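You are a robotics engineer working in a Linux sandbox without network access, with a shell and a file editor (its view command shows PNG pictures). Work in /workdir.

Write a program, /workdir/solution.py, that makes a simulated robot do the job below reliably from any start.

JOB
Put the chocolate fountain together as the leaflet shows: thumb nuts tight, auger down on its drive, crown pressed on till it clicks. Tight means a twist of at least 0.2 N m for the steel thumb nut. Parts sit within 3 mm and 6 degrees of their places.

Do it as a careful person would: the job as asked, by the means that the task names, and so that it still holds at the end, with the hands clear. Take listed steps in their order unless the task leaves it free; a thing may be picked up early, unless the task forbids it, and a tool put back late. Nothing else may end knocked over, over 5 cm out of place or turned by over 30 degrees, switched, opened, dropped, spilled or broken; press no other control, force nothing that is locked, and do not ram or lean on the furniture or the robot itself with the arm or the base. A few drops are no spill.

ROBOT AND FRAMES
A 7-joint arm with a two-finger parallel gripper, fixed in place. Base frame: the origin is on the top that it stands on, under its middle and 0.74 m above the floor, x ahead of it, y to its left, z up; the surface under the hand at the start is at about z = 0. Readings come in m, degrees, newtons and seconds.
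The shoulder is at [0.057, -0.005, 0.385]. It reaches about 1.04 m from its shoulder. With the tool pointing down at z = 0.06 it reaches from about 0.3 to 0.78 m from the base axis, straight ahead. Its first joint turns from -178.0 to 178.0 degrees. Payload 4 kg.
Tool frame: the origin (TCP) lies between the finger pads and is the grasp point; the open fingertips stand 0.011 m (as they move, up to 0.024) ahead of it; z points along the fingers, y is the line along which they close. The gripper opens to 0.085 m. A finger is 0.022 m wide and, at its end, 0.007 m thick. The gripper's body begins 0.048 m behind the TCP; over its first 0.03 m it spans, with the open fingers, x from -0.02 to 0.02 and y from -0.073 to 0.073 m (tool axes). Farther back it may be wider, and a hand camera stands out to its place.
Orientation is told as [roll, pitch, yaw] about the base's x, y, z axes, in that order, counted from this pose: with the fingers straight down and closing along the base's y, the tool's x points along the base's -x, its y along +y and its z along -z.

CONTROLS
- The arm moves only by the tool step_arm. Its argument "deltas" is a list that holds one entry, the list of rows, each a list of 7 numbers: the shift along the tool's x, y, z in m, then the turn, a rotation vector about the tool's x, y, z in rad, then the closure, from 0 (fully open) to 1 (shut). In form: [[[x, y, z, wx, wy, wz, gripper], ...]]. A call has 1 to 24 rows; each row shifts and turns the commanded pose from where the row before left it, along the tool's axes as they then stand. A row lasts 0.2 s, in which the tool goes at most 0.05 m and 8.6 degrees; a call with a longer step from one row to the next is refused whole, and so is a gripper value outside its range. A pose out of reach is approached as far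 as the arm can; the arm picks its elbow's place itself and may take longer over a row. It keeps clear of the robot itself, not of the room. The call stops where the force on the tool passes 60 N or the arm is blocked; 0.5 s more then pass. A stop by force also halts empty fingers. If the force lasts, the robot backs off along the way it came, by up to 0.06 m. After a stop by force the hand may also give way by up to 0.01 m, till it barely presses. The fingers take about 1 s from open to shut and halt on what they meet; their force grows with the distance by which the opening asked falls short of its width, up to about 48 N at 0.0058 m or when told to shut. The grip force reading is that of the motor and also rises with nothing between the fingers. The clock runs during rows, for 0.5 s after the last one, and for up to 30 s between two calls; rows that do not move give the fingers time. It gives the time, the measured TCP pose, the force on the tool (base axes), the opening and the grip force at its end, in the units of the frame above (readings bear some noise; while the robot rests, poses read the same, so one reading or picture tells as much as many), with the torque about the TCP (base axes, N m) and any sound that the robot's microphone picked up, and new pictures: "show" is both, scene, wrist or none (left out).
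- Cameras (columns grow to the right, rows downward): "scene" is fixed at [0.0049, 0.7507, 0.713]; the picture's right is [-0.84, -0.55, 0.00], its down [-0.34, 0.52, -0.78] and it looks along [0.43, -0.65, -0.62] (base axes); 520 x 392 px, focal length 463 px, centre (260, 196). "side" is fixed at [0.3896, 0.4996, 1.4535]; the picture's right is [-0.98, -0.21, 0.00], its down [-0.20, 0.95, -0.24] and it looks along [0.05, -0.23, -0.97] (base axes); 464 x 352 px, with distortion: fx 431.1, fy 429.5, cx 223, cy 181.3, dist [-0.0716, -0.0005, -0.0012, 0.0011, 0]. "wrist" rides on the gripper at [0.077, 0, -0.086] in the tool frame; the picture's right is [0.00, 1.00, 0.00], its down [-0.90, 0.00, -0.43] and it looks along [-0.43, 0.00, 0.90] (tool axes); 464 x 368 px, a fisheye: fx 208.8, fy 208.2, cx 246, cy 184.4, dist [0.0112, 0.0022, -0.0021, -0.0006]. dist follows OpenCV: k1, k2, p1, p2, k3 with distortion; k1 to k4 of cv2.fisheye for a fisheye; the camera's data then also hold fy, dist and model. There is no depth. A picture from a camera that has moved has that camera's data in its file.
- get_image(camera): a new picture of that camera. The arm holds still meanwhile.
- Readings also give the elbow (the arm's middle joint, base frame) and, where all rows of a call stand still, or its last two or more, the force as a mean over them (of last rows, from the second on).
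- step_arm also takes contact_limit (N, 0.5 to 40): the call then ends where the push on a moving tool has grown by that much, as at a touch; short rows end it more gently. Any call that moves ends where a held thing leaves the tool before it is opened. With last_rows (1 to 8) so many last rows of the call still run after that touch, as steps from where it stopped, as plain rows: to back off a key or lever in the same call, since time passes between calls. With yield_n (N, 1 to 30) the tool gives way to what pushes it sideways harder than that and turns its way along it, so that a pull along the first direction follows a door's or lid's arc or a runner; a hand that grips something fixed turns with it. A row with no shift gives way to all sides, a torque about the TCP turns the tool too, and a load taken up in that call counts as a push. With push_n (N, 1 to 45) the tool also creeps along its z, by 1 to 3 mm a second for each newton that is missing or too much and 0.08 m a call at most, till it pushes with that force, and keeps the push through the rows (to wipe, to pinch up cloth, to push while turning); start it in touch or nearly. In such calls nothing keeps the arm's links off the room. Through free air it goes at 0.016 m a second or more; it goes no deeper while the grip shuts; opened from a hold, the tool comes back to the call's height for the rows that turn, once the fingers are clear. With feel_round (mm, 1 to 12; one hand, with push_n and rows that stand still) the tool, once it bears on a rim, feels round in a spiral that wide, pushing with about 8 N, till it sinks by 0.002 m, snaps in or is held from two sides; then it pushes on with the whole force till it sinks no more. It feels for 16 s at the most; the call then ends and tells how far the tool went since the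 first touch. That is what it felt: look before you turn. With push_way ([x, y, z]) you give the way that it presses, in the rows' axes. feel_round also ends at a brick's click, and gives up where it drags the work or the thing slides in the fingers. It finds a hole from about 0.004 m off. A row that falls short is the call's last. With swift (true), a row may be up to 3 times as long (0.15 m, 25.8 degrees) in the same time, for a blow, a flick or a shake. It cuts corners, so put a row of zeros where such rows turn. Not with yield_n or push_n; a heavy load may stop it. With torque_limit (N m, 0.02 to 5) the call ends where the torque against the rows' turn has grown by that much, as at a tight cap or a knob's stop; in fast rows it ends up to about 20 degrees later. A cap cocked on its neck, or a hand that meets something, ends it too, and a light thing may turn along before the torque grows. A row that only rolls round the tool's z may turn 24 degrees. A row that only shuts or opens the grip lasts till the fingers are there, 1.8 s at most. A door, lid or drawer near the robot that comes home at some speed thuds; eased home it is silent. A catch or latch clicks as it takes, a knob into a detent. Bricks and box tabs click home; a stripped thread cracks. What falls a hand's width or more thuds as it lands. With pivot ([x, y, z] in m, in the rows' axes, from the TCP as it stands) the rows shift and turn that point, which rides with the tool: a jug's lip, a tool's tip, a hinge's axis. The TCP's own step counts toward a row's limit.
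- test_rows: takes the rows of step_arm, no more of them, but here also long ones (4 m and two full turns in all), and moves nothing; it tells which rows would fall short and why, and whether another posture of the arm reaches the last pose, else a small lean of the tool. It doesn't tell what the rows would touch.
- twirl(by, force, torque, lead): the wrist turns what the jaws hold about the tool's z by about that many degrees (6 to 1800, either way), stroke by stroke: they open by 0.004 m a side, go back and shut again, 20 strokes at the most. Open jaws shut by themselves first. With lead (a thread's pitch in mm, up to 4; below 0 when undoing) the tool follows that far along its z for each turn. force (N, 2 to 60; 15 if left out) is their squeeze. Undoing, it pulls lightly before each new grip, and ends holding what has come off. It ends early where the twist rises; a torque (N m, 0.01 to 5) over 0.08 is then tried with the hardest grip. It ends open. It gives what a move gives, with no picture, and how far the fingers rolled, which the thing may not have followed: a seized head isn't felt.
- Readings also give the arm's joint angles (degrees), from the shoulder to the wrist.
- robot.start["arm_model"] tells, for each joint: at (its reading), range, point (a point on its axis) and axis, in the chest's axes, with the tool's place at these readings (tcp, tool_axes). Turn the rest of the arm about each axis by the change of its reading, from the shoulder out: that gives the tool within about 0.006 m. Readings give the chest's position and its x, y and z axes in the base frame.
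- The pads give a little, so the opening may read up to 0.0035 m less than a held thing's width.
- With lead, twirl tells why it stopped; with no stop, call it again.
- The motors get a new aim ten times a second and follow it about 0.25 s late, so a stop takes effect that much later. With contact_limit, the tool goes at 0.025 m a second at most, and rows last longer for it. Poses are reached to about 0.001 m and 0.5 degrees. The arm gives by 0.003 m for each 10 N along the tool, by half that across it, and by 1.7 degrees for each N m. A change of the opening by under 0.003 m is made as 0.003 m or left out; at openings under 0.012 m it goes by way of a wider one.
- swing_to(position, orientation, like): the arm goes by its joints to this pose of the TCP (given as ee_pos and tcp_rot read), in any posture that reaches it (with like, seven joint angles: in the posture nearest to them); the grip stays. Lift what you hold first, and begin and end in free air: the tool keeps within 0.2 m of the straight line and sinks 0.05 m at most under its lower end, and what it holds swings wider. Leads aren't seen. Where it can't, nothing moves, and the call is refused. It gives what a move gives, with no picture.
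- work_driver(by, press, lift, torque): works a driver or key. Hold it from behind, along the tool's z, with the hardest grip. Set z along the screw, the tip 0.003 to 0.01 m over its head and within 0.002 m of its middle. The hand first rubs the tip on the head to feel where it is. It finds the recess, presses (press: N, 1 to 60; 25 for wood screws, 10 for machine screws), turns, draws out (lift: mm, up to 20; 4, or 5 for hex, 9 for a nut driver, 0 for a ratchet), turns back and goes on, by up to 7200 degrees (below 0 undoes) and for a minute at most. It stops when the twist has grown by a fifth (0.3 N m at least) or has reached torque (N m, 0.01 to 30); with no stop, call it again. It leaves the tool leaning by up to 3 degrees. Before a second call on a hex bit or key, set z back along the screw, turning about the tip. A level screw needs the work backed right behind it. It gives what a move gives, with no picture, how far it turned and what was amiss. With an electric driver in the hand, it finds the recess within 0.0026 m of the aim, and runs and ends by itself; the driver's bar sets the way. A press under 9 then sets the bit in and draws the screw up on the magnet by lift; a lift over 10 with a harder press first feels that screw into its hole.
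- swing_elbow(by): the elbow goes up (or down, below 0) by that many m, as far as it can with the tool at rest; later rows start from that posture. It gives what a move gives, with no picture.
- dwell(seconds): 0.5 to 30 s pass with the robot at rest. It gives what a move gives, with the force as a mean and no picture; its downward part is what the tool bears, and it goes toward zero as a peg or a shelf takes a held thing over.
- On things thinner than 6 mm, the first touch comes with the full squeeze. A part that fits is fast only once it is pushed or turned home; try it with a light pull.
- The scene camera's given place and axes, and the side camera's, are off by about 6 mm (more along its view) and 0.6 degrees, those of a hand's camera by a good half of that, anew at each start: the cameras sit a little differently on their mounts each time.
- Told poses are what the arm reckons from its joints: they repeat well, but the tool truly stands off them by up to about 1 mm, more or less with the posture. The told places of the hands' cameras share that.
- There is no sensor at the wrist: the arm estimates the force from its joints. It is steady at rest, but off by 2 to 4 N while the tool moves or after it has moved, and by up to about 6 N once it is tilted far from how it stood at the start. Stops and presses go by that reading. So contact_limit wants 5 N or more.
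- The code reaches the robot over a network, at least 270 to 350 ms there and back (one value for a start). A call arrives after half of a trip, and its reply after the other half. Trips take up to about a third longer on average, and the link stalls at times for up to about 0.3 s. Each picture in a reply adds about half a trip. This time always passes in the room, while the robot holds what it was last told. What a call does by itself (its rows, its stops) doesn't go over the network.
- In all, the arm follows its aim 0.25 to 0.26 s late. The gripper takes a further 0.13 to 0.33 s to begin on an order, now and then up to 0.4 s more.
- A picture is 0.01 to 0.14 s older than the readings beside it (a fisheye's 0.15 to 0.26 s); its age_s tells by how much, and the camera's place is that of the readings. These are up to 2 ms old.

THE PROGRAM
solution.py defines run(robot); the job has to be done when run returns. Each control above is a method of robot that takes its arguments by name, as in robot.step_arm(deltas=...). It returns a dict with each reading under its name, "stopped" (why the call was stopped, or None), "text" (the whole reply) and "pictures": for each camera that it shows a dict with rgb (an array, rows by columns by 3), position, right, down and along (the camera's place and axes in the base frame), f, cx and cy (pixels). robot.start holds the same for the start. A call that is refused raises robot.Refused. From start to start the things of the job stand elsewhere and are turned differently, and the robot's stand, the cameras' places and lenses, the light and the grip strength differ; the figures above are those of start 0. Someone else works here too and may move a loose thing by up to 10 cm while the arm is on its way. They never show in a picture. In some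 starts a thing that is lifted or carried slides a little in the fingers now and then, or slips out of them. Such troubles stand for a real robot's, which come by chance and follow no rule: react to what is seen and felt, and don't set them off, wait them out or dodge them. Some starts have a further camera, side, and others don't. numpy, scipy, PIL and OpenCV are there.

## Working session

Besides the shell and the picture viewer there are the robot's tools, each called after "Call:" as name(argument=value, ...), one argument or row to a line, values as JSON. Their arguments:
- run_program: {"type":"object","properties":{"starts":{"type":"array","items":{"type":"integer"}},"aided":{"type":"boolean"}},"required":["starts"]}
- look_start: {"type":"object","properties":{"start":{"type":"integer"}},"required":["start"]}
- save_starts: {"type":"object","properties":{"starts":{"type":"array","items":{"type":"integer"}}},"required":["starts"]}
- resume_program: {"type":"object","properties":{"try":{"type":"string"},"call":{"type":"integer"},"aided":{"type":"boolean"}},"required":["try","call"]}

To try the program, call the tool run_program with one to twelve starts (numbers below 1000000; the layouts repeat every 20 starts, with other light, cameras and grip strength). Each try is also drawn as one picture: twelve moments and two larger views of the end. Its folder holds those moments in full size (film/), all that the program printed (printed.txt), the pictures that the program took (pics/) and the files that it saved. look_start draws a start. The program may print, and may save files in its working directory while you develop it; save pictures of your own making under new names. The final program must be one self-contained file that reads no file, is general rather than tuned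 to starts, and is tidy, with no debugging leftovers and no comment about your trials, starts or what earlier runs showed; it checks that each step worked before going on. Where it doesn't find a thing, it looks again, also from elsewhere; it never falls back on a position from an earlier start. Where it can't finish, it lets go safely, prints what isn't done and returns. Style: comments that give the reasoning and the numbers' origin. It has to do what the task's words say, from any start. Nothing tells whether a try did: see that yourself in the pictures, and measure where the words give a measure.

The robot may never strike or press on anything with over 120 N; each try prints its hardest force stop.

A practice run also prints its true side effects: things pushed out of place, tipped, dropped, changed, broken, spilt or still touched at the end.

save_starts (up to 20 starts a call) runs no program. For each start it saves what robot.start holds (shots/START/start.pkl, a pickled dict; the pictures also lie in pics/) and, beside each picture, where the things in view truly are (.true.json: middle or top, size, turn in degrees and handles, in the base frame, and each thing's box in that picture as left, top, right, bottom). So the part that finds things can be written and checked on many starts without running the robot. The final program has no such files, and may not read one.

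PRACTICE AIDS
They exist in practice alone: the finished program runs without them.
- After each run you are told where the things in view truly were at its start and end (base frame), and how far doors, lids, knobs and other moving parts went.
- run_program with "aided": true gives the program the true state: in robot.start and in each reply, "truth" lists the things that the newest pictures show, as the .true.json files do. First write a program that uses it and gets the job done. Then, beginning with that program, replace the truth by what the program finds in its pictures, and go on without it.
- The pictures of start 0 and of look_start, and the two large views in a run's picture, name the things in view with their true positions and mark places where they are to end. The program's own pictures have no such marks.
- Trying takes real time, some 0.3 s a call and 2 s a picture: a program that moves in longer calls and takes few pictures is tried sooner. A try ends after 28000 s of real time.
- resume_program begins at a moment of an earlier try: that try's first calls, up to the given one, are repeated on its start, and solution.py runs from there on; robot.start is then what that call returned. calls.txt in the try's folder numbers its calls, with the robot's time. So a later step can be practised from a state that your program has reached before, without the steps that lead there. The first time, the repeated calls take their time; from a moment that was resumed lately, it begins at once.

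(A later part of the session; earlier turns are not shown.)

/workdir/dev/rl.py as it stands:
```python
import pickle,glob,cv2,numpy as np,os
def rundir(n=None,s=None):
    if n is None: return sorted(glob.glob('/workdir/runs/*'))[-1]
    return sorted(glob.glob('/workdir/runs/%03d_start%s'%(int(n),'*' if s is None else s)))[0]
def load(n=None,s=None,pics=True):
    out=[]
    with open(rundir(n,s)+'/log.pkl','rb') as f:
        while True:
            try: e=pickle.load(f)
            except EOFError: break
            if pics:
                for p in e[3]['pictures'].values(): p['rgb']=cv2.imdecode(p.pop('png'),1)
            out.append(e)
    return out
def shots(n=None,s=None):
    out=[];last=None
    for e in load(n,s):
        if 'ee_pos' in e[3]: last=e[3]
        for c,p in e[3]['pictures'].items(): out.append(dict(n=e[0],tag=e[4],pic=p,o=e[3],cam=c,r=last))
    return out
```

Call:
run_program(
  starts=[200,203,206,209,212,214,216,219],
  aided=true,
)

```text
start 200: the program ran to its end; ended at 1833 s after 647 calls; force stops 2, the hardest at 64 N; side effects: cf crown on the floor; picture: runs/033_start200/film.png
truly, at the start (base frame, m): chocolate fountain base middle [0.485, -0.026, 0.047], turned 127.0 degrees; shaft seal middle [0.368, 0.204, 0.024], turned 108.0 degrees; fountain column middle [0.168, 0.185, 0.105], turned 108.0 degrees; fountain auger middle [0.129, 0.304, 0.104], turned 108.0 degrees; large fountain tier middle [0.731, -0.268, 0.025], turned 133.0 degrees; spacer sleeve middle [0.282, 0.178, 0.032], turned 108.0 degrees; middle fountain tier middle [0.727, -0.112, 0.025], turned 133.0 degrees; spacer sleeve middle [0.254, 0.261, 0.032], turned 108.0 degrees; small fountain tier middle [0.856, -0.172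, 0.025], turned 133.0 degrees; fountain crown middle [0.226, 0.345, 0.034], turned 108.0 degrees; steel thumb nut middle [0.342, 0.28, 0.028], turned 108.0 degrees; steel thumb nut middle [0.317, 0.356, 0.028], turned 108.0 degrees; fountain parts board middle [0.244, 0.258, 0.01], turned 108.0 degrees
truly, at the end (base frame, m): chocolate fountain base middle [0.485, -0.026, 0.047], turned 127.0 degrees; shaft seal middle [0.365, 0.2, 0.024], turned -158.0 degrees; fountain column middle [0.168, 0.185, 0.105], turned 108.0 degrees; fountain auger middle [0.114, 0.406, 0.025], turned -15.0 degrees; large fountain tier middle [0.726, -0.269, 0.025], turned 176.0 degrees; spacer sleeve middle [0.45, 0.005, 0.072], turned -100.0 degrees; middle fountain tier middle [0.727, -0.112, 0.025], turned 133.0 degrees; spacer sleeve middle [0.254, 0.261, 0.032], turned 108.0 degrees; small fountain tier middle [0.884, -0.167, 0.03], turned 160.0 degrees; fountain crown middle [0.238, 0.527, -0.716], turned 47.0 degrees; steel thumb nut middle [0.283, 0.177, 0.028], turned -101.0 degrees; steel thumb nut middle [0.319, 0.356, 0.028], turned 108.0 degrees; fountain leaflet middle [0.361, -0.331, 0.133], turned 152.0 degrees
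sleeve 1: not as it was, looking again
sleeve 1: it has fallen over, turning it up
seal: it has fallen over, turning it up
crown: not as it was, looking again
large: not as it was, looking again
large: not as it was, looking again
large: it has fallen over, turning it up

start 203: the program ran to its end; ended at 1851 s after 607 calls; force stops 0; side effects: cf nut0 on the floor; picture: runs/033_start203/film.png
truly, at the start (base frame, m): chocolate fountain base middle [0.483, 0.181, 0.047], turned 137.0 degrees; shaft seal middle [0.337, 0.374, 0.024], turned 133.0 degrees; fountain column middle [0.163, 0.274, 0.105], turned 133.0 degrees; fountain auger middle [0.078, 0.366, 0.104], turned 133.0 degrees; large fountain tier middle [0.653, -0.106, 0.025], turned 139.0 degrees; spacer sleeve middle [0.269, 0.314, 0.032], turned 133.0 degrees; middle fountain tier middle [0.632, 0.049, 0.025], turned 139.0 degrees; spacer sleeve middle [0.209, 0.379, 0.032], turned 133.0 degrees; small fountain tier middle [0.767, 0.003, 0.025], turned 139.0 degrees; fountain crown middle [0.149, 0.443, 0.034], turned 133.0 degrees; steel thumb nut middle [0.282, 0.433, 0.028], turned 133.0 degrees; steel thumb nut middle [0.228, 0.491, 0.028], turned 133.0 degrees; fountain parts board middle [0.202, 0.372, 0.01], turned 133.0 degrees
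truly, at the end (base frame, m): chocolate fountain base middle [0.483, 0.181, 0.047], turned 137.0 degrees; shaft seal middle [0.338, 0.373, 0.024], turned 49.0 degrees; fountain column middle [0.163, 0.274, 0.105], turned 133.0 degrees; fountain auger middle [0.212, 0.42, 0.035], turned 113.0 degrees; large fountain tier middle [0.653, -0.106, 0.025], turned 139.0 degrees; spacer sleeve middle [0.379, 0.178, 0.022], turned -12.0 degrees; middle fountain tier middle [0.62, 0.046, 0.025], turned 138.0 degrees; spacer sleeve middle [0.269, 0.314, 0.032], turned -136.0 degrees; small fountain tier middle [0.715, 0.051, 0.025], turned -150.0 degrees; fountain crown middle [0.766, 0.001, 0.018], turned 73.0 degrees; steel thumb nut middle [0.998, 1.22, -0.727], turned -114.0 degrees; steel thumb nut middle [0.25, 0.508, 0.028], turned 151.0 degrees; fountain parts board middle [0.202, 0.372, 0.01], turned 133.0 degrees
crown: it has fallen over, turning it up
nut 1: not as it was, looking again
small: not as it was, looking again
small: not as it was, looking again

start 206: the program ran to its end; ended at 3270 s after 1052 calls; force stops 2, the hardest at 82 N; side effects: cf auger on the floor; cf nut0 on the floor; picture: runs/033_start206/film.png
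truly, at the start (base frame, m): chocolate fountain base middle [0.458, 0.157, 0.047], turned 33.0 degrees; shaft seal middle [0.343, 0.316, 0.024], turned 131.0 degrees; fountain column middle [0.165, 0.224, 0.105], turned 131.0 degrees; fountain auger middle [0.084, 0.319, 0.104], turned 131.0 degrees; large fountain tier middle [0.685, -0.141, 0.025], turned 139.0 degrees; spacer sleeve middle [0.273, 0.259, 0.032], turned 131.0 degrees; middle fountain tier middle [0.663, 0.014, 0.025], turned 139.0 degrees; spacer sleeve middle [0.216, 0.326, 0.032], turned 131.0 degrees; small fountain tier middle [0.799, -0.032, 0.025], turned 139.0 degrees; fountain crown middle [0.158, 0.393, 0.034], turned 131.0 degrees; steel thumb nut middle [0.291, 0.377, 0.028], turned 131.0 degrees; steel thumb nut middle [0.239, 0.438, 0.028], turned 131.0 degrees; fountain parts board middle [0.208, 0.32, 0.01], turned 131.0 degrees
truly, at the end (base frame, m): chocolate fountain base middle [0.458, 0.157, 0.047], turned 33.0 degrees; shaft seal middle [0.329, 0.283, 0.024], turned -3.0 degrees; fountain column middle [0.239, 0.439, 0.105], turned -90.0 degrees; fountain auger middle [-0.198, 0.547, -0.725], turned -166.0 degrees; large fountain tier middle [0.69, -0.145, 0.025], turned 47.0 degrees; spacer sleeve middle [0.273, 0.259, 0.032], turned 77.0 degrees; middle fountain tier middle [0.666, 0.01, 0.025], turned 107.0 degrees; spacer sleeve middle [0.215, 0.326, 0.032], turned 5.0 degrees; small fountain tier middle [0.801, 0.019, 0.031], turned 109.0 degrees; fountain crown middle [0.292, 0.377, 0.034], turned 15.0 degrees; steel thumb nut middle [0.746, 0.648, -0.727], turned 64.0 degrees; steel thumb nut middle [0.158, 0.392, 0.028], turned 6.0 degrees; fountain parts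 board middle [0.208, 0.32, 0.01], turned 131.0 degrees
small: not as it was, looking again
small: not as it was, looking again
small: not as it was, looking again
small: not as it was, looking again
small: not as it was, looking again
small: not as it was, looking again
small: not as it was, looking again
small: not as it was, looking again
small: not as it was, looking again
small: not as it was, looking again
small: not as it was, looking again
small: not as it was, looking again
small: not as it was, looking again
small: not as it was, looking again
small: not as it was, looking again
small: not as it was, looking again
small: not as it was, looking again
small: not as it was, looking again
small: not as it was, looking again
small: not as it was, looking again
small: not as it was, looking again
small: not as it was, looking again
small: not as it was, looking again
small: not as it was, looking again
small: not as it was, looking again
small: not as it was, looking again
small: not as it was, looking again
crown: it has fallen over, turning it up

start 209: the program ran to its end; ended at 2179 s after 676 calls; force stops 1, the hardest at 60 N; side effects: cf auger on the floor; cf crown on the floor; picture: runs/033_start209/film.png
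truly, at the start (base frame, m): chocolate fountain base middle [0.444, -0.143, 0.047], turned -114.0 degrees; shaft seal middle [0.432, 0.097, 0.024], turned 96.0 degrees; fountain column middle [0.233, 0.12, 0.105], turned 96.0 degrees; fountain auger middle [0.22, 0.245, 0.104], turned 96.0 degrees; large fountain tier middle [0.387, -0.544, 0.025], turned 96.0 degrees; spacer sleeve middle [0.342, 0.089, 0.032], turned 96.0 degrees; middle fountain tier middle [0.477, -0.417, 0.025], turned 96.0 degrees; spacer sleeve middle [0.333, 0.177, 0.032], turned 96.0 degrees; small fountain tier middle [0.545, -0.543, 0.025], turned 96.0 degrees; fountain crown middle [0.323, 0.264, 0.034], turned 96.0 degrees; steel thumb nut middle [0.423, 0.177, 0.028], turned 96.0 degrees; steel thumb nut middle [0.415, 0.256, 0.028], turned 96.0 degrees; fountain parts board middle [0.323, 0.176, 0.01], turned 96.0 degrees
truly, at the end (base frame, m): chocolate fountain base middle [0.444, -0.143, 0.047], turned -114.0 degrees; shaft seal middle [0.433, 0.096, 0.024], turned 98.0 degrees; fountain column middle [0.235, 0.121, 0.105], turned -89.0 degrees; fountain auger middle [0.265, 0.591, -0.725], turned 73.0 degrees; large fountain tier middle [0.387, -0.545, 0.025], turned 96.0 degrees; spacer sleeve middle [0.344, 0.09, 0.032], turned -115.0 degrees; middle fountain tier middle [0.432, -0.388, 0.03], turned -107.0 degrees; spacer sleeve middle [0.338, 0.176, 0.032], turned -91.0 degrees; small fountain tier middle [0.543, -0.54, 0.025], turned 12.0 degrees; fountain crown middle [0.802, 0.145, -0.716], turned -70.0 degrees; steel thumb nut middle [0.425, 0.176, 0.028], turned 123.0 degrees; steel thumb nut middle [0.415, 0.256, 0.028], turned 47.0 degrees; fountain parts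 board middle [0.323, 0.176, 0.01], turned 96.0 degrees
crown: it has fallen over, turning it up
crown: it has fallen over, turning it up
nut 2: not as it was, looking again
column: not as it was, looking again

start 212: the program ran to its end; ended at 1241 s after 377 calls; force stops 7, the hardest at 82 N; side effects: none; picture: runs/033_start212/film.png
truly, at the start (base frame, m): chocolate fountain base middle [0.425, 0.347, 0.047], turned 113.0 degrees; shaft seal middle [0.2, 0.471, 0.024], turned -179.0 degrees; fountain column middle [0.159, 0.275, 0.105], turned -179.0 degrees; fountain auger middle [0.034, 0.273, 0.104], turned -179.0 degrees; large fountain tier middle [0.78, 0.304, 0.025], turned 176.0 degrees; spacer sleeve middle [0.2, 0.381, 0.032], turned -179.0 degrees; middle fountain tier middle [0.67, 0.414, 0.025], turned 176.0 degrees; spacer sleeve middle [0.112, 0.379, 0.032], turned -179.0 degrees; small fountain tier middle [0.805, 0.459, 0.025], turned 176.0 degrees; fountain crown middle [0.024, 0.378, 0.034], turned -179.0 degrees; steel thumb nut middle [0.12, 0.47, 0.028], turned -179.0 degrees; steel thumb nut middle [0.04, 0.468, 0.028], turned -179.0 degrees; fountain parts board middle [0.112, 0.369, 0.01], turned -179.0 degrees
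truly, at the end (base frame, m): chocolate fountain base middle [0.425, 0.347, 0.047], turned 113.0 degrees; shaft seal middle [0.2, 0.471, 0.024], turned -179.0 degrees; fountain column middle [0.758, 0.443, 0.053], turned 106.0 degrees; fountain auger middle [0.058, 0.316, 0.12], turned 54.0 degrees; large fountain tier middle [0.78, 0.304, 0.025], turned 176.0 degrees; spacer sleeve middle [0.2, 0.381, 0.032], turned -179.0 degrees; middle fountain tier middle [0.622, 0.387, 0.031], turned -66.0 degrees; spacer sleeve middle [0.09, 0.401, 0.032], turned 159.0 degrees; small fountain tier middle [0.812, 0.461, 0.025], turned 176.0 degrees; fountain crown middle [-0.155, 0.372, 0.014], turned 118.0 degrees; steel thumb nut middle [0.12, 0.47, 0.028], turned -179.0 degrees; steel thumb nut middle [0.04, 0.468, 0.028], turned -179.0 degrees; fountain tray middle [0.733, 0.374, 0.006], turned 176.0 degrees; fountain leaflet middle [0.677, 0.026, 0.133], turned -171.0 degrees
auger: not as it was, looking again
auger: not as it was, looking again
auger: not as it was, looking again
auger: not as it was, looking again
auger: not as it was, looking again

start 214: the program ran to its end; ended at 5367 s after 1555 calls; force stops 0; side effects: cf seal on the floor; cf nut1 on the floor; cf column is still touched; picture: runs/033_start214/film.png
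truly, at the start (base frame, m): chocolate fountain base middle [0.478, 0.073, 0.047], turned -34.0 degrees; shaft seal middle [0.388, 0.277, 0.024], turned 128.0 degrees; fountain column middle [0.207, 0.192, 0.105], turned 128.0 degrees; fountain auger middle [0.129, 0.29, 0.104], turned 128.0 degrees; large fountain tier middle [0.686, -0.195, 0.025], turned 132.0 degrees; spacer sleeve middle [0.316, 0.223, 0.032], turned 128.0 degrees; middle fountain tier middle [0.683, -0.039, 0.025], turned 132.0 degrees; spacer sleeve middle [0.261, 0.292, 0.032], turned 128.0 degrees; small fountain tier middle [0.812, -0.101, 0.025], turned 132.0 degrees; fountain crown middle [0.207, 0.361, 0.034], turned 128.0 degrees; steel thumb nut middle [0.338, 0.34, 0.028], turned 128.0 degrees; steel thumb nut middle [0.289, 0.403, 0.028], turned 128.0 degrees; fountain parts board middle [0.254, 0.286, 0.01], turned 128.0 degrees
truly, at the end (base frame, m): chocolate fountain base middle [0.478, 0.073, 0.047], turned -34.0 degrees; shaft seal middle [0.558, 0.676, -0.728], turned -170.0 degrees; fountain column middle [0.169, 0.16, 0.082], turned 127.0 degrees; fountain auger middle [0.275, 0.222, 0.035], turned -142.0 degrees; large fountain tier middle [0.657, -0.189, 0.029], turned 58.0 degrees; spacer sleeve middle [0.338, 0.234, 0.032], turned -141.0 degrees; middle fountain tier middle [0.682, -0.042, 0.025], turned -136.0 degrees; spacer sleeve middle [0.207, 0.36, 0.032], turned -123.0 degrees; small fountain tier middle [0.809, -0.102, 0.025], turned 109.0 degrees; fountain crown middle [0.389, 0.277, 0.034], turned 157.0 degrees; steel thumb nut middle [0.339, 0.34, 0.028], turned -82.0 degrees; steel thumb nut middle [0.775, 0.333, -0.727], turned 126.0 degrees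; fountain parts board middle [0.254, 0.286, 0.01], turned 128.0 degrees
crown: it has fallen over, turning it up
crown: it has fallen over, turning it up
sleeve 1: not as it was, looking again
nut 1: it has fallen over, turning it up
crown: it has fallen over, turning it up
large: it has fallen over, turning it up
large: not as it was, looking again
large: not as it was, looking again
large: not as it was, looking again
large: not as it was, looking again
large: not as it was, looking again
large: not as it was, looking again
large: not as it was, looking again
large: not as it was, looking again
large: not as it was, looking again
large: not as it was, looking again
large: not as it was, looking again
large: not as it was, looking again
large: not as it was, looking again
large: not as it was, looking again
large: not as it was, looking again
large: not as it was, looking again
large: not as it was, looking again
large: not as it was, looking again
auger: not as it was, looking again
auger: not as it was, looking again
auger: not as it was, looking again
auger: not as it was, looking again
auger: not as it was, looking again
auger: not as it was, looking again
auger: not as it was, looking again
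auger: not as it was, looking again
auger: not as it was, looking again
auger: not as it was, looking again
auger: not as it was, looking again
auger: not as it was, looking again
auger: not as it was, looking again
auger: not as it was, looking again
auger: not as it was, looking again
auger: not as it was, looking again
auger: not as it was, looking again
auger: not as it was, looking again
auger: not as it was, looking again
auger: not as it was, looking again
auger: not as it was, looking again
auger: not as it was, looking again
auger: not as it was, looking again
auger: not as it was, looking again
auger: not as it was, looking again
auger: not as it was, looking again
auger: not as it was, looking again
column: not as it was, looking again

start 216: the program ran to its end; ended at 2074 s after 706 calls; force stops 0; side effects: none; picture: runs/033_start216/film.png
truly, at the start (base frame, m): chocolate fountain base middle [0.51, 0.12, 0.047], turned -143.0 degrees; shaft seal middle [0.387, 0.259, 0.024], turned 124.0 degrees; fountain column middle [0.199, 0.188, 0.105], turned 124.0 degrees; fountain auger middle [0.13, 0.293, 0.104], turned 124.0 degrees; large fountain tier middle [0.722, -0.237, 0.025], turned 134.0 degrees; spacer sleeve middle [0.311, 0.211, 0.032], turned 124.0 degrees; middle fountain tier middle [0.713, -0.081, 0.025], turned 134.0 degrees; spacer sleeve middle [0.262, 0.284, 0.032], turned 124.0 degrees; small fountain tier middle [0.844, -0.138, 0.025], turned 134.0 degrees; fountain crown middle [0.213, 0.357, 0.034], turned 124.0 degrees; steel thumb nut middle [0.343, 0.325, 0.028], turned 124.0 degrees; steel thumb nut middle [0.298, 0.392, 0.028], turned 124.0 degrees; fountain tray middle [0.734, -0.153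, 0.006], turned 134.0 degrees
truly, at the end (base frame, m): chocolate fountain base middle [0.51, 0.12, 0.047], turned -143.0 degrees; shaft seal middle [0.39, 0.258, 0.024], turned -106.0 degrees; fountain column middle [0.263, 0.279, 0.105], turned 15.0 degrees; fountain auger middle [0.291, 0.167, 0.034], turned -101.0 degrees; large fountain tier middle [0.72, -0.239, 0.025], turned 111.0 degrees; spacer sleeve middle [0.296, 0.104, 0.022], turned 29.0 degrees; middle fountain tier middle [0.719, -0.025, 0.03], turned 172.0 degrees; spacer sleeve middle [0.71, -0.086, 0.026], turned -38.0 degrees; small fountain tier middle [0.846, -0.075, 0.031], turned -144.0 degrees; fountain crown middle [0.215, 0.355, 0.034], turned -143.0 degrees; steel thumb nut middle [0.335, 0.338, 0.033], turned 32.0 degrees; steel thumb nut middle [0.291, 0.357, 0.028], turned 123.0 degrees; fountain parts board middle [0.254, 0.278, 0.01], turned 124.0 degrees
nut 1: it has fallen over, turning it up
nut 1: it has fallen over, turning it up
small: not as it was, looking again
sleeve 2: it has fallen over, turning it up

start 219: the program ran to its end; ended at 2392 s after 726 calls; force stops 1, the hardest at 65 N; side effects: cf auger on the floor; cf nut1 on the floor; picture: runs/033_start219/film.png
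truly, at the start (base frame, m): chocolate fountain base middle [0.402, -0.229, 0.047], turned -69.0 degrees; shaft seal middle [0.401, 0.007, 0.024], turned 87.0 degrees; fountain column middle [0.208, 0.062, 0.105], turned 87.0 degrees; fountain auger middle [0.214, 0.187, 0.104], turned 87.0 degrees; large fountain tier middle [0.294, -0.608, 0.025], turned 88.0 degrees; spacer sleeve middle [0.311, 0.014, 0.032], turned 87.0 degrees; middle fountain tier middle [0.399, -0.493, 0.025], turned 88.0 degrees; spacer sleeve middle [0.315, 0.101, 0.032], turned 87.0 degrees; small fountain tier middle [0.45, -0.626, 0.025], turned 88.0 degrees; fountain crown middle [0.32, 0.189, 0.034], turned 87.0 degrees; steel thumb nut middle [0.405, 0.087, 0.028], turned 87.0 degrees; steel thumb nut middle [0.409, 0.167, 0.028], turned 87.0 degrees; fountain tray middle [0.362, -0.558, 0.006], turned 88.0 degrees; fountain leaflet middle [0.001, -0.447, 0.133], turned 83.0 degrees
truly, at the end (base frame, m): 
sleeve 2: it has fallen over, turning it up
```

```bash
cd /workdir; for s in 200 203 206 209; do echo "#### $s"; grep -E "SABOTAGE|RESULT|TROUBLE|HARNESS|BUG" runs/033_start$s/dbg.txt | cut -c1-170; done
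```

```text
#### 200
40 SABOTAGE crown tilt 50 [277.9 336.1 93.8]
65 RESULT crown attempt 0 tilt 0 truth [484.0 -25.0 286.0] tilt 0 z [0.272, 0.3] err [3.0 2.9 0.2]
81 SABOTAGE sleeve 1 tilt 9 [300.6 125.7 94.2]
155 RESULT sleeve 1 attempt 0 tilt 0 truth [485.0 -23.0 282.0] tilt 0 z [0.271, 0.294] err [2.3 0.6 0.9]
156 TROUBLE the part slipped out of the fingers
173 TROUBLE the arm finds no way there
198 TROUBLE the arm finds no way there
198 RESULT sleeve 1 FAILED truth [254.0 261.0 32.0] tilt 0 z [0.02, 0.043] err [46.6 -135.3 62.2]
211 SABOTAGE nut 1 tilt 42 [398.5 302.2 66.9]
237 RESULT nut 1 attempt 0 tilt 1 truth [516.0 -68.0 132.0] tilt 0 z [0.125, 0.14] err [-0.3 1.8 -1.5]
254 SABOTAGE seal tilt 7 [359.2 191.6 83.0]
303 RESULT seal attempt 0 tilt 2 truth [483.0 -24.0 116.0] tilt 0 z [0.112, 0.121] err [4.0 2.2 -2.2]
321 SABOTAGE small tilt 9 [886.7 -164.9 87.8]
336 TROUBLE the arm finds no way there
349 TROUBLE the arm finds no way there
362 TROUBLE the arm finds no way there
362 RESULT small FAILED truth [884.0 -167.0 30.0] tilt 6 z [0.003, 0.057] err [2.7 2.1 57.8]
376 SABOTAGE crown tilt 28 [203.8 391.6 115.7]
434 TROUBLE the arm finds no way there
461 TROUBLE the crown is not to be found
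463 TROUBLE stopped in row 2: the arm was blocked (forearm on something outside); the commanded pose is now the measured one
463 RESULT crown FAILED truth [238.0 527.0 -716.0] tilt 77 z [-0.753, -0.678] err [-34.2 -135.4 831.7]
465 HARNESS crown stopped in row 2: the arm was blocked; the commanded pose is now the measured one
470 HARNESS middle the arm was blocked (forearm on something outside); the commanded pose is now the measured one
474 HARNESS nut 2 the arm was blocked; the commanded pose is now the measured one
478 HARNESS sleeve 2 the arm was blocked; the commanded pose is now the measured one
493 SABOTAGE large tilt 22 [703.9 -230.7 100.0]
549 TROUBLE the part slipped out of the fingers
567 TROUBLE the jaws closed to 33 mm
597 RESULT large attempt 2 tilt 0 truth [486.0 -27.0 268.0] tilt 0 z [0.247, 0.29] err [-0.5 3.5 0.8]
613 SABOTAGE auger tilt 12 [157.9 308.8 191.7]
634 TROUBLE stopped in row 1: the arm was blocked; the commanded pose is now the measured one
636 TROUBLE stopped in row 3: the arm was blocked (forearm on something outside); the commanded pose is now the measured one
638 TROUBLE stopped in row 2: the arm was blocked; the commanded pose is now the measured one
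638 RESULT auger FAILED truth [114.0 406.0 25.0] tilt 101 z [-0.011, 0.062] err [43.9 -97.2 166.7]
640 HARNESS auger stopped in row 2: the arm was blocked; the commanded pose is now the measured one
642 HARNESS column no grip for it is within reach
#### 203
39 SABOTAGE crown tilt 14 [153.5 475.7 88.5]
93 RESULT crown attempt 0 tilt 0 truth [484.0 180.0 285.0] tilt 0 z [0.271, 0.299] err [-0.4 1.2 0.0]
115 SABOTAGE sleeve 1 tilt 19 [300.0 305.0 93.8]
136 TROUBLE the arm finds no way there
160 TROUBLE the arm finds no way there
191 TROUBLE the sleeve is not to be found
191 RESULT sleeve 1 FAILED truth [209.0 379.0 32.0] tilt 0 z [0.02, 0.043] err [91.0 -74.0 61.8]
203 SABOTAGE nut 1 tilt 18 [326.5 470.7 98.9]
246 TROUBLE the arm finds no way there
263 TROUBLE the arm finds no way there
281 TROUBLE the arm finds no way there
281 RESULT nut 1 FAILED truth [228.0 491.0 28.0] tilt 0 z [0.02, 0.035] err [98.5 -20.3 70.9]
297 SABOTAGE seal tilt 43 [329.5 335.7 97.9]
324 RESULT seal attempt 0 tilt 0 truth [483.0 181.0 114.0] tilt 0 z [0.11, 0.118] err [-0.2 0.2 0.4]
347 SABOTAGE small tilt 23 [734.8 59.2 73.6]
411 TROUBLE the arm finds no way there
437 TROUBLE the small is not to be found
439 TROUBLE stopped in row 3: the arm was blocked (forearm on something outside); the commanded pose is now the measured one
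439 RESULT small FAILED truth [717.0 46.0 25.0] tilt 0 z [0.004, 0.046] err [17.8 13.2 48.6]
441 HARNESS small stopped in row 4: the arm was blocked (forearm on something outside); the commanded pose is now the measured one
454 SABOTAGE crown tilt 42 [136.4 414.7 117.5]
479 RESULT crown attempt 0 tilt 0 truth [483.0 180.0 286.0] tilt 0 z [0.272, 0.3] err [0.5 0.5 -0.3]
484 HARNESS middle no grip for it is within reach
497 HARNESS nut 2 the part slipped out of the fingers
510 SABOTAGE sleeve 2 tilt 43 [251.1 372.1 90.5]
542 RESULT sleeve 2 attempt 0 tilt 0 truth [483.0 183.0 283.0] tilt 0 z [0.272, 0.295] err [0.1 -2.0 0.7]
547 HARNESS large no grip for it is within reach
559 SABOTAGE auger tilt 9 [126.7 374.5 176.0]
586 RESULT auger attempt 0 tilt 1 truth [484.0 182.0 375.0] tilt 0 z [0.275, 0.475] err [-1.2 -0.7 -1.4]
591 TROUBLE the arm finds no way there
593 TROUBLE the arm finds no way there
595 TROUBLE the arm finds no way there
595 RESULT auger FAILED truth [212.0 420.0 35.0] tilt 90 z [0.014, 0.055] err [-85.3 -45.5 141.0]
598 HARNESS column the arm finds no way there
#### 206
40 SABOTAGE crown tilt 34 [127.3 408.8 83.4]
67 RESULT crown attempt 0 tilt 0 truth [458.0 157.0 286.0] tilt 0 z [0.272, 0.3] err [-0.4 -0.6 -0.5]
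83 SABOTAGE sleeve 1 tilt 8 [280.8 265.7 106.3]
112 RESULT sleeve 1 attempt 0 tilt 0 truth [458.0 157.0 284.0] tilt 0 z [0.272, 0.295] err [-0.2 0.7 -0.3]
131 SABOTAGE nut 1 tilt 25 [330.1 409.4 91.4]
144 TROUBLE the nut is not to be found
160 TROUBLE the arm finds no way there
178 TROUBLE the arm finds no way there
178 RESULT nut 1 FAILED truth [239.0 438.0 28.0] tilt 0 z [0.02, 0.035] err [91.1 -28.6 63.4]
192 SABOTAGE seal tilt 22 [328.7 333.8 101.2]
218 RESULT seal attempt 0 tilt 0 truth [458.0 157.0 114.0] tilt 0 z [0.11, 0.118] err [-0.8 0.3 -0.5]
236 SABOTAGE small tilt 15 [804.1 24.0 105.0]
363 TROUBLE could not get hold of it
491 TROUBLE could not get hold of it
619 TROUBLE could not get hold of it
619 RESULT small FAILED truth [801.0 19.0 31.0] tilt 8 z [0.002, 0.06] err [3.1 5.0 74.0]
634 SABOTAGE crown tilt 39 [212.6 367.3 92.4]
690 RESULT crown attempt 0 tilt 0 truth [458.0 157.0 285.0] tilt 0 z [0.271, 0.3] err [-0.6 -0.6 0.5]
708 SABOTAGE middle tilt 22 [661.9 -33.0 92.2]
732 RESULT middle attempt 0 tilt 0 truth [459.0 157.0 268.0] tilt 0 z [0.247, 0.29] err [-1.5 0.8 0.3]
749 SABOTAGE nut 2 tilt 35 [251.5 440.8 73.4]
775 RESULT nut 2 attempt 0 tilt 0 truth [414.0 129.0 130.0] tilt 0 z [0.123, 0.138] err [0.2 -0.2 -0.2]
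797 SABOTAGE sleeve 2 tilt 35 [234.0 330.4 80.8]
829 RESULT sleeve 2 attempt 0 tilt 0 truth [458.0 158.0 284.0] tilt 0 z [0.272, 0.296] err [0.2 -0.1 -0.4]
852 SABOTAGE large tilt 1 [632.1 -141.4 77.6]
885 RESULT large attempt 0 tilt 1 truth [460.0 155.0 269.0] tilt 1 z [0.246, 0.292] err [-3.1 1.3 -1.7]
906 SABOTAGE auger tilt 8 [125.5 332.3 174.8]
966 TROUBLE no grip for it is within reach
980 TROUBLE no grip for it is within reach
992 TROUBLE no grip for it is within reach
992 RESULT auger FAILED truth [-198.0 547.0 -725.0] tilt 90 z [-0.745, -0.705] err [323.5 -214.7 899.8]
1006 SABOTAGE column tilt 9 [180.3 265.3 157.8]
1034 RESULT column attempt 0 tilt 0 truth [457.0 158.0 208.0] tilt 0 z [0.123, 0.293] err [0.7 -1.9 -0.5]
#### 209
43 SABOTAGE crown tilt 42 [327.9 313.5 94.2]
98 RESULT crown attempt 0 tilt 0 truth [444.0 -143.0 286.0] tilt 0 z [0.271, 0.3] err [0.7 -0.2 -0.4]
114 SABOTAGE sleeve 1 tilt 9 [322.8 301.9 109.4]
138 RESULT sleeve 1 attempt 0 tilt 0 truth [444.0 -142.0 283.0] tilt 0 z [0.271, 0.295] err [0.1 -1.7 0.2]
159 SABOTAGE nut 1 tilt 19 [476.8 261.0 73.2]
185 RESULT nut 1 attempt 0 tilt 0 truth [466.0 -95.0 131.0] tilt 0 z [0.123, 0.138] err [0.7 -1.1 -0.3]
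201 SABOTAGE seal tilt 14 [424.7 100.7 94.6]
228 RESULT seal attempt 0 tilt 0 truth [444.0 -142.0 113.0] tilt 0 z [0.109, 0.117] err [0.7 -0.5 0.9]
250 SABOTAGE small tilt 15 [561.8 -581.7 103.8]
277 RESULT small attempt 0 tilt 1 truth [445.0 -141.0 269.0] tilt 0 z [0.248, 0.291] err [1.5 -1.3 -1.5]
293 SABOTAGE crown tilt 26 [321.5 320.0 99.9]
313 TROUBLE the arm finds no way there
358 TROUBLE the arm finds no way there
382 TROUBLE the jaws closed to 33 mm
382 RESULT crown FAILED truth [802.0 145.0 -716.0] tilt 77 z [-0.756, -0.675] err [-480.5 175.0 815.9]
401 SABOTAGE middle tilt 4 [431.1 -387.7 85.1]
428 TROUBLE the middle is not to be found
430 TROUBLE stopped in row 3: the arm was blocked; the commanded pose is now the measured one
432 TROUBLE stopped in row 3: the arm was blocked; the commanded pose is now the measured one
432 RESULT middle FAILED truth [432.0 -388.0 30.0] tilt 5 z [0.002, 0.058] err [-0.9 0.3 55.1]
434 HARNESS middle stopped in row 3: the arm was blocked (forearm on something outside); the commanded pose is now the measured one
466 SABOTAGE nut 2 tilt 22 [484.2 183.6 89.4]
491 RESULT nut 2 attempt 0 tilt 0 truth [423.0 -190.0 130.0] tilt 0 z [0.122, 0.137] err [1.5 -0.6 -0.2]
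511 SABOTAGE sleeve 2 tilt 6 [386.8 101.6 86.5]
536 RESULT sleeve 2 attempt 0 tilt 0 truth [446.0 -143.0 283.0] tilt 0 z [0.271, 0.294] err [-0.4 -1.5 -0.1]
541 HARNESS large no grip for it is within reach
554 SABOTAGE auger tilt 2 [248.2 219.1 207.5]
567 TROUBLE no grip for it is within reach
577 TROUBLE no grip for it is within reach
589 TROUBLE no grip for it is within reach
589 RESULT auger FAILED truth [249.0 220.0 120.0] tilt 0 z [0.02, 0.22] err [-0.8 -0.9 87.5]
601 SABOTAGE column tilt 12 [248.8 149.2 172.4]
629 TROUBLE no grip for it is within reach
659 RESULT column attempt 1 tilt 1 truth [444.0 -143.0 206.0] tilt 1 z [0.12, 0.292] err [0.7 -0.6 -1.7]
```

```bash
cd /workdir && for s in 212 214 216 219; do echo "#### $s"; grep -E "RESULT|TROUBLE|HARNESS|BUG" runs/033_start$s/dbg.txt | cut -c1-150; done
```

```text
#### 212
64 TROUBLE the crown is not to be found
66 TROUBLE stopped in row 4: the force on the tool passed its limit at 70 N (the readings are from after the stop); the commanded pose is now the meas
68 TROUBLE stopped in row 3: the force on the tool passed its limit at 70 N (the readings are from after the stop); the commanded pose is now the meas
68 RESULT crown FAILED truth [-155.0 372.0 14.0] tilt 0 z [0.0, 0.028] err [177.8 11.0 89.7]
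70 HARNESS crown stopped in row 4: the force on the tool passed its limit at 68 N (the readings are from after the stop); the commanded pose is now th
72 HARNESS sleeve 1 no grip for it is within reach
74 HARNESS nut 1 no grip for it is within reach
76 HARNESS seal no grip for it is within reach
81 HARNESS small the arm was blocked; the commanded pose is now the measured one
126 TROUBLE the middle is not to be found
147 TROUBLE the middle is not to be found
164 TROUBLE the middle is not to be found
164 RESULT middle FAILED truth [622.0 387.0 31.0] tilt 6 z [0.002, 0.06] err [-6.1 7.4 62.4]
166 HARNESS middle stopped in row 3: the arm was blocked (forearm on something outside); the commanded pose is now the measured one
168 HARNESS nut 2 no grip for it is within reach
170 HARNESS sleeve 2 no grip for it is within reach
174 HARNESS large stopped in row 3: the arm was blocked; the commanded pose is now the measured one
234 TROUBLE no grip for it is within reach
259 TROUBLE no grip for it is within reach
328 TROUBLE no grip for it is within reach
328 RESULT auger FAILED truth [58.0 316.0 120.0] tilt 0 z [0.02, 0.22] err [-0.1 -1.3 72.3]
367 RESULT column attempt 0 tilt 0 truth [424.0 348.0 208.0] tilt 0 z [0.123, 0.293] err [0.3 0.4 -0.2]
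#### 214
124 RESULT crown attempt 0 tilt 0 truth [478.0 72.0 286.0] tilt 0 z [0.272, 0.3] err [-0.8 -0.5 -0.3]
187 RESULT sleeve 1 attempt 0 tilt 0 truth [477.0 72.0 284.0] tilt 0 z [0.272, 0.295] err [0.6 -0.8 -0.2]
263 RESULT nut 1 attempt 0 tilt 0 truth [521.0 43.0 131.0] tilt 0 z [0.123, 0.138] err [-0.3 -0.0 -1.0]
301 TROUBLE the seal is not to be found
327 TROUBLE the seal is not to be found
345 TROUBLE the seal is not to be found
345 RESULT seal FAILED truth [558.0 676.0 -728.0] tilt 90 z [-0.745, -0.711] err [-125.4 -361.5 816.6]
382 RESULT small attempt 0 tilt 0 truth [478.0 72.0 269.0] tilt 0 z [0.247, 0.29] err [-0.7 0.4 -0.1]
453 RESULT crown attempt 0 tilt 0 truth [478.0 72.0 286.0] tilt 0 z [0.272, 0.3] err [-0.7 -0.8 -0.1]
502 RESULT middle attempt 0 tilt 0 truth [478.0 72.0 268.0] tilt 0 z [0.246, 0.289] err [-1.3 0.9 -0.0]
545 TROUBLE the arm finds no way there
564 TROUBLE the arm finds no way there
592 TROUBLE the arm finds no way there
592 RESULT nut 2 FAILED truth [339.0 340.0 28.0] tilt 0 z [0.02, 0.035] err [-7.3 89.6 65.9]
635 RESULT sleeve 2 attempt 0 tilt 0 truth [478.0 72.0 283.0] tilt 0 z [0.272, 0.295] err [-0.5 -0.8 0.4]
673 TROUBLE the jaws closed to 33 mm
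804 TROUBLE could not get hold of it
931 TROUBLE could not get hold of it
931 RESULT large FAILED truth [657.0 -189.0 29.0] tilt 4 z [0.003, 0.055] err [-2.4 -3.9 45.0]
1114 TROUBLE could not get hold of it
1286 TROUBLE could not get hold of it
1458 TROUBLE could not get hold of it
1458 RESULT auger FAILED truth [275.0 222.0 35.0] tilt 90 z [0.017, 0.052] err [-96.0 55.5 171.9]
1500 TROUBLE no grip for it is within reach
1514 TROUBLE no grip for it is within reach
1542 TROUBLE no grip for it is within reach
1542 RESULT column FAILED truth [169.0 160.0 82.0] tilt 57 z [0.011, 0.153] err [52.3 56.8 109.8]
#### 216
64 RESULT crown attempt 0 tilt 0 truth [510.0 121.0 286.0] tilt 0 z [0.271, 0.3] err [0.7 -0.8 -0.6]
108 RESULT sleeve 1 attempt 0 tilt 0 truth [511.0 121.0 284.0] tilt 0 z [0.272, 0.295] err [0.2 -0.6 -0.4]
203 RESULT nut 1 attempt 0 tilt 0 truth [552.0 152.0 130.0] tilt 0 z [0.123, 0.138] err [0.9 -1.3 0.5]
245 RESULT seal attempt 0 tilt 0 truth [510.0 121.0 114.0] tilt 0 z [0.11, 0.118] err [0.7 -0.4 -0.3]
295 TROUBLE the arm finds no way there
308 TROUBLE the arm finds no way there
321 TROUBLE the arm finds no way there
321 RESULT small FAILED truth [846.0 -75.0 31.0] tilt 9 z [0.003, 0.06] err [3.8 4.0 55.7]
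364 RESULT crown attempt 0 tilt 0 truth [510.0 120.0 286.0] tilt 0 z [0.272, 0.3] err [0.9 0.1 -0.6]
405 TROUBLE the middle is not to be found
417 TROUBLE the middle is not to be found
429 TROUBLE the middle is not to be found
429 RESULT middle FAILED truth [719.0 -25.0 30.0] tilt 5 z [0.002, 0.059] err [3.1 0.0 53.4]
459 TROUBLE the arm finds no way there
478 TROUBLE the arm finds no way there
496 TROUBLE the arm finds no way there
496 RESULT nut 2 FAILED truth [337.0 328.0 43.0] tilt 180 z [0.035, 0.05] err [-49.5 3.7 63.6]
559 RESULT sleeve 2 attempt 0 tilt 0 truth [510.0 121.0 283.0] tilt 0 z [0.272, 0.295] err [0.7 -0.4 0.3]
602 RESULT large attempt 0 tilt 0 truth [511.0 121.0 268.0] tilt 0 z [0.247, 0.289] err [-0.9 0.6 0.1]
636 TROUBLE no grip for it is within reach
647 TROUBLE no grip for it is within reach
657 TROUBLE no grip for it is within reach
657 RESULT auger FAILED truth [277.0 182.0 34.0] tilt 90 z [0.013, 0.055] err [-87.9 106.5 139.2]
695 RESULT column attempt 0 tilt 4 truth [507.0 124.0 206.0] tilt 6 z [0.119, 0.293] err [0.2 0.6 4.8]
#### 219
65 RESULT crown attempt 0 tilt 0 truth [402.0 -229.0 286.0] tilt 0 z [0.272, 0.3] err [-0.2 -0.5 0.2]
99 TROUBLE the arm finds no way there
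115 TROUBLE the arm finds no way there
131 TROUBLE the arm finds no way there
131 RESULT sleeve 1 FAILED truth [281.0 15.0 42.0] tilt 90 z [0.02, 0.064] err [31.2 -7.9 69.5]
163 TROUBLE the arm finds no way there
184 TROUBLE the arm finds no way there
203 TROUBLE the arm finds no way there
203 RESULT nut 1 FAILED truth [332.0 120.0 33.0] tilt 90 z [0.015, 0.05] err [73.1 -36.2 38.5]
250 TROUBLE the seal is not to be found
267 TROUBLE the seal is not to be found
277 TROUBLE the seal is not to be found
277 RESULT seal FAILED truth none
318 RESULT small attempt 0 tilt 0 truth none
360 RESULT crown attempt 0 tilt 0 truth none
406 RESULT middle attempt 0 tilt 0 truth none
447 TROUBLE the arm finds no way there
460 TROUBLE the arm finds no way there
472 TROUBLE the arm finds no way there
472 RESULT nut 2 FAILED truth none
538 RESULT sleeve 2 attempt 0 tilt 0 truth none
585 TROUBLE the large is not to be found
597 TROUBLE the large is not to be found
607 TROUBLE the large is not to be found
607 RESULT large FAILED truth none
667 TROUBLE no grip for it is within reach
684 TROUBLE no grip for it is within reach
699 TROUBLE no grip for it is within reach
699 RESULT auger FAILED truth none
710 HARNESS column the arm finds no way there
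```

```bash
cd /workdir && python3 - <<'E'
import sys; sys.path.insert(0,'dev')
from rl import *
for s,a,b in ((200,459,465),(203,435,441),(209,426,432),(212,62,68)):
    print('##',s)
    for e in load(33,s,False):
        if a<=e[0]<=b and 'ee_pos' in e[3]:
            o=e[3]; print(e[0],e[1][:5],o['ee_pos'],o['tcp_rot'],o['joint angles'],'elb',o['elbow'],(o['stopped'] or '')[:70])
E
for s in 200 203 209 212; do grep -h "force on the tool passed" -c runs/033_start$s/calls.txt; done; head -3 runs/033_start200/calls.txt
```

```text
## 200
459 swing [-0.0749, -0.0741, 0.4759] [4.4, -35.7, 94.3] [-126.0, -4.5, -13.2, 108.6, 19.4, 105.5, 29.1] elb [0.076, 0.0311, 0.8038] the arm was blocked; the commanded pose is now the measured one
460 swing [-0.0739, -0.0817, 0.4739] [5.0, -35.1, 94.7] [-125.2, -4.1, -13.8, 108.4, 19.1, 104.9, 28.1] elb [0.074, 0.029, 0.8041] the arm was blocked; the commanded pose is now the measured one
461 swing [-0.0685, -0.0937, 0.4696] [4.7, -34.3, 96.3] [-123.8, -3.4, -14.8, 108.1, 18.2, 104.2, 27.0] elb [0.0701, 0.025, 0.8049] the arm was blocked; the commanded pose is now the measured one
462 step_ [-0.0686, -0.0934, 0.4696] [4.7, -34.3, 96.3] [-123.9, -3.4, -14.7, 108.1, 18.2, 104.2, 27.1] elb [0.0701, 0.025, 0.8049] 
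463 step_ [-0.0672, -0.0947, 0.4744] [4.7, -34.3, 96.3] [-123.6, -3.5, -14.8, 107.2, 18.1, 105.2, 27.1] elb [0.071, 0.0259, 0.8049] stopped in row 2: the arm was blocked (forearm on something outside); 
464 step_ [-0.0672, -0.0947, 0.4744] [4.7, -34.3, 96.3] [-123.6, -3.5, -14.8, 107.2, 18.1, 105.2, 27.1] elb [0.0699, 0.026, 0.8051] 
465 step_ [-0.066, -0.0961, 0.4788] [4.7, -34.3, 96.3] [-123.3, -3.5, -14.8, 106.4, 18.0, 106.0, 27.1] elb [0.071, 0.026, 0.8051] stopped in row 2: the arm was blocked; the commanded pose is now the m
## 203
435 step_ [0.44, -0.4, 0.4027] [-0.6, -54.9, 5.1] [-68.8, 25.6, 6.2, 100.2, -67.5, 63.8, -63.0] elb [0.1208, -0.172, 0.764] 
436 swing [0.4386, -0.3974, 0.3993] [-2.1, -54.8, 7.4] [-69.0, 25.8, 6.1, 100.6, -67.4, 63.8, -61.2] elb [0.1212, -0.1728, 0.7629] the arm was blocked; the commanded pose is now the measured one
437 swing [0.4357, -0.391, 0.389] [-3.4, -54.0, 10.4] [-69.0, 26.3, 6.1, 101.2, -66.7, 64.0, -58.8] elb [0.1218, -0.177, 0.7619] the arm was blocked; the commanded pose is now the measured one
438 step_ [0.4359, -0.391, 0.3892] [-3.5, -54.0, 10.6] [-69.0, 26.3, 6.1, 101.2, -66.7, 64.0, -58.7] elb [0.1218, -0.177, 0.7619] 
439 step_ [0.4349, -0.3823, 0.3914] [-2.7, -54.2, 11.0] [-69.0, 26.0, 6.0, 101.5, -66.1, 65.1, -58.8] elb [0.121, -0.1738, 0.763] stopped in row 3: the arm was blocked (forearm on something outside); 
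440 step_ [0.435, -0.3824, 0.3914] [-2.5, -54.1, 10.8] [-69.0, 26.0, 6.0, 101.4, -66.0, 65.2, -58.9] elb [0.1209, -0.175, 0.7631] 
441 step_ [0.4337, -0.3696, 0.396] [-0.9, -54.5, 11.2] [-69.0, 25.4, 5.9, 101.7, -65.1, 67.1, -59.4] elb [0.1199, -0.1709, 0.765] stopped in row 4: the arm was blocked (forearm on something outside); 
## 209
426 swing [0.2338, -0.576, 0.3311] [-7.8, -46.8, -41.3] [-89.2, 25.3, -5.3, 110.5, -83.8, 21.7, -64.4] elb [0.0568, -0.18, 0.7651] 
427 swing [0.0591, -0.4001, 0.3312] [-7.2, -48.4, -11.7] [-123.2, 24.2, 2.1, 113.7, -52.5, 69.0, -37.6] elb [-0.039, -0.1419, 0.768] the arm was blocked (forearm on something outside); the commanded pose
428 step_ [0.0604, -0.4002, 0.3573] [-7.1, -48.4, -11.6] [-122.5, 21.4, 2.7, 111.8, -51.2, 71.9, -41.6] elb [-0.0271, -0.127, 0.7761] stopped in row 1: the arm was blocked; the commanded pose is now the m
429 step_ [0.0605, -0.4003, 0.3574] [-7.1, -48.4, -11.6] [-122.5, 21.4, 2.7, 111.8, -51.3, 71.9, -41.5] elb [-0.0271, -0.127, 0.7761] 
430 step_ [0.0665, -0.3919, 0.3626] [-5.6, -49.3, -11.4] [-122.4, 21.2, 2.9, 111.7, -50.5, 74.0, -42.0] elb [-0.0259, -0.1258, 0.7771] stopped in row 3: the arm was blocked; the commanded pose is now the m
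431 step_ [0.0673, -0.3914, 0.3629] [-5.4, -49.4, -11.5] [-122.4, 21.2, 2.9, 111.7, -50.5, 74.2, -42.1] elb [-0.0259, -0.1258, 0.7771] 
432 step_ [0.0728, -0.3834, 0.3673] [-4.0, -50.4, -11.3] [-122.3, 21.1, 3.0, 111.7, -50.0, 76.1, -42.2] elb [-0.026, -0.125, 0.777] stopped in row 3: the arm was blocked; the commanded pose is now the m
## 212
62 step_ [0.3205, -0.195, 0.2274] [-27.1, 8.8, -50.2] [-39.3, 35.4, -29.3, 108.5, -145.6, -69.8, -57.7] elb [0.242, -0.158, 0.7299] stopped in row 5: the force on the tool passed its limit at 67 N (the 
63 step_ [0.3219, -0.1897, 0.2305] [-24.5, 10.7, -49.6] [-40.9, 34.6, -29.6, 107.9, -148.4, -69.5, -53.6] elb [0.2351, -0.1602, 0.733] stopped in row 2: the force on the tool passed its limit at 66 N (the 
64 step_ [0.3209, -0.1834, 0.2335] [-22.6, 13.6, -49.0] [-42.1, 34.7, -30.0, 106.8, -151.0, -70.6, -49.7] elb [0.2322, -0.1639, 0.732] stopped in row 3: the force on the tool passed its limit at 65 N (the 
65 step_ [0.3203, -0.1829, 0.2305] [-22.0, 13.3, -48.9] [-42.5, 34.6, -30.0, 107.5, -151.0, -69.5, -49.7] elb [0.23, -0.164, 0.7331] 
66 step_ [0.324, -0.1782, 0.2323] [-18.9, 14.1, -48.5] [-44.4, 33.9, -30.7, 107.3, -153.4, -68.5, -46.7] elb [0.221, -0.1671, 0.7361] stopped in row 4: the force on the tool passed its limit at 70 N (the 
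67 step_ [0.3224, -0.1776, 0.2301] [-19.0, 14.7, -48.5] [-44.4, 34.3, -30.6, 107.3, -153.5, -68.6, -46.6] elb [0.223, -0.169, 0.7339] 
68 step_ [0.3246, -0.1727, 0.2322] [-15.9, 15.5, -47.3] [-46.3, 33.6, -31.5, 107.4, -155.5, -67.6, -43.4] elb [0.2139, -0.171, 0.7372] stopped in row 3: the force on the tool passed its limit at 70 N (the 
0
0
0
0
1 1.7 s step_arm
2 4.0 s swing_to
3 4.3 s get_image
```

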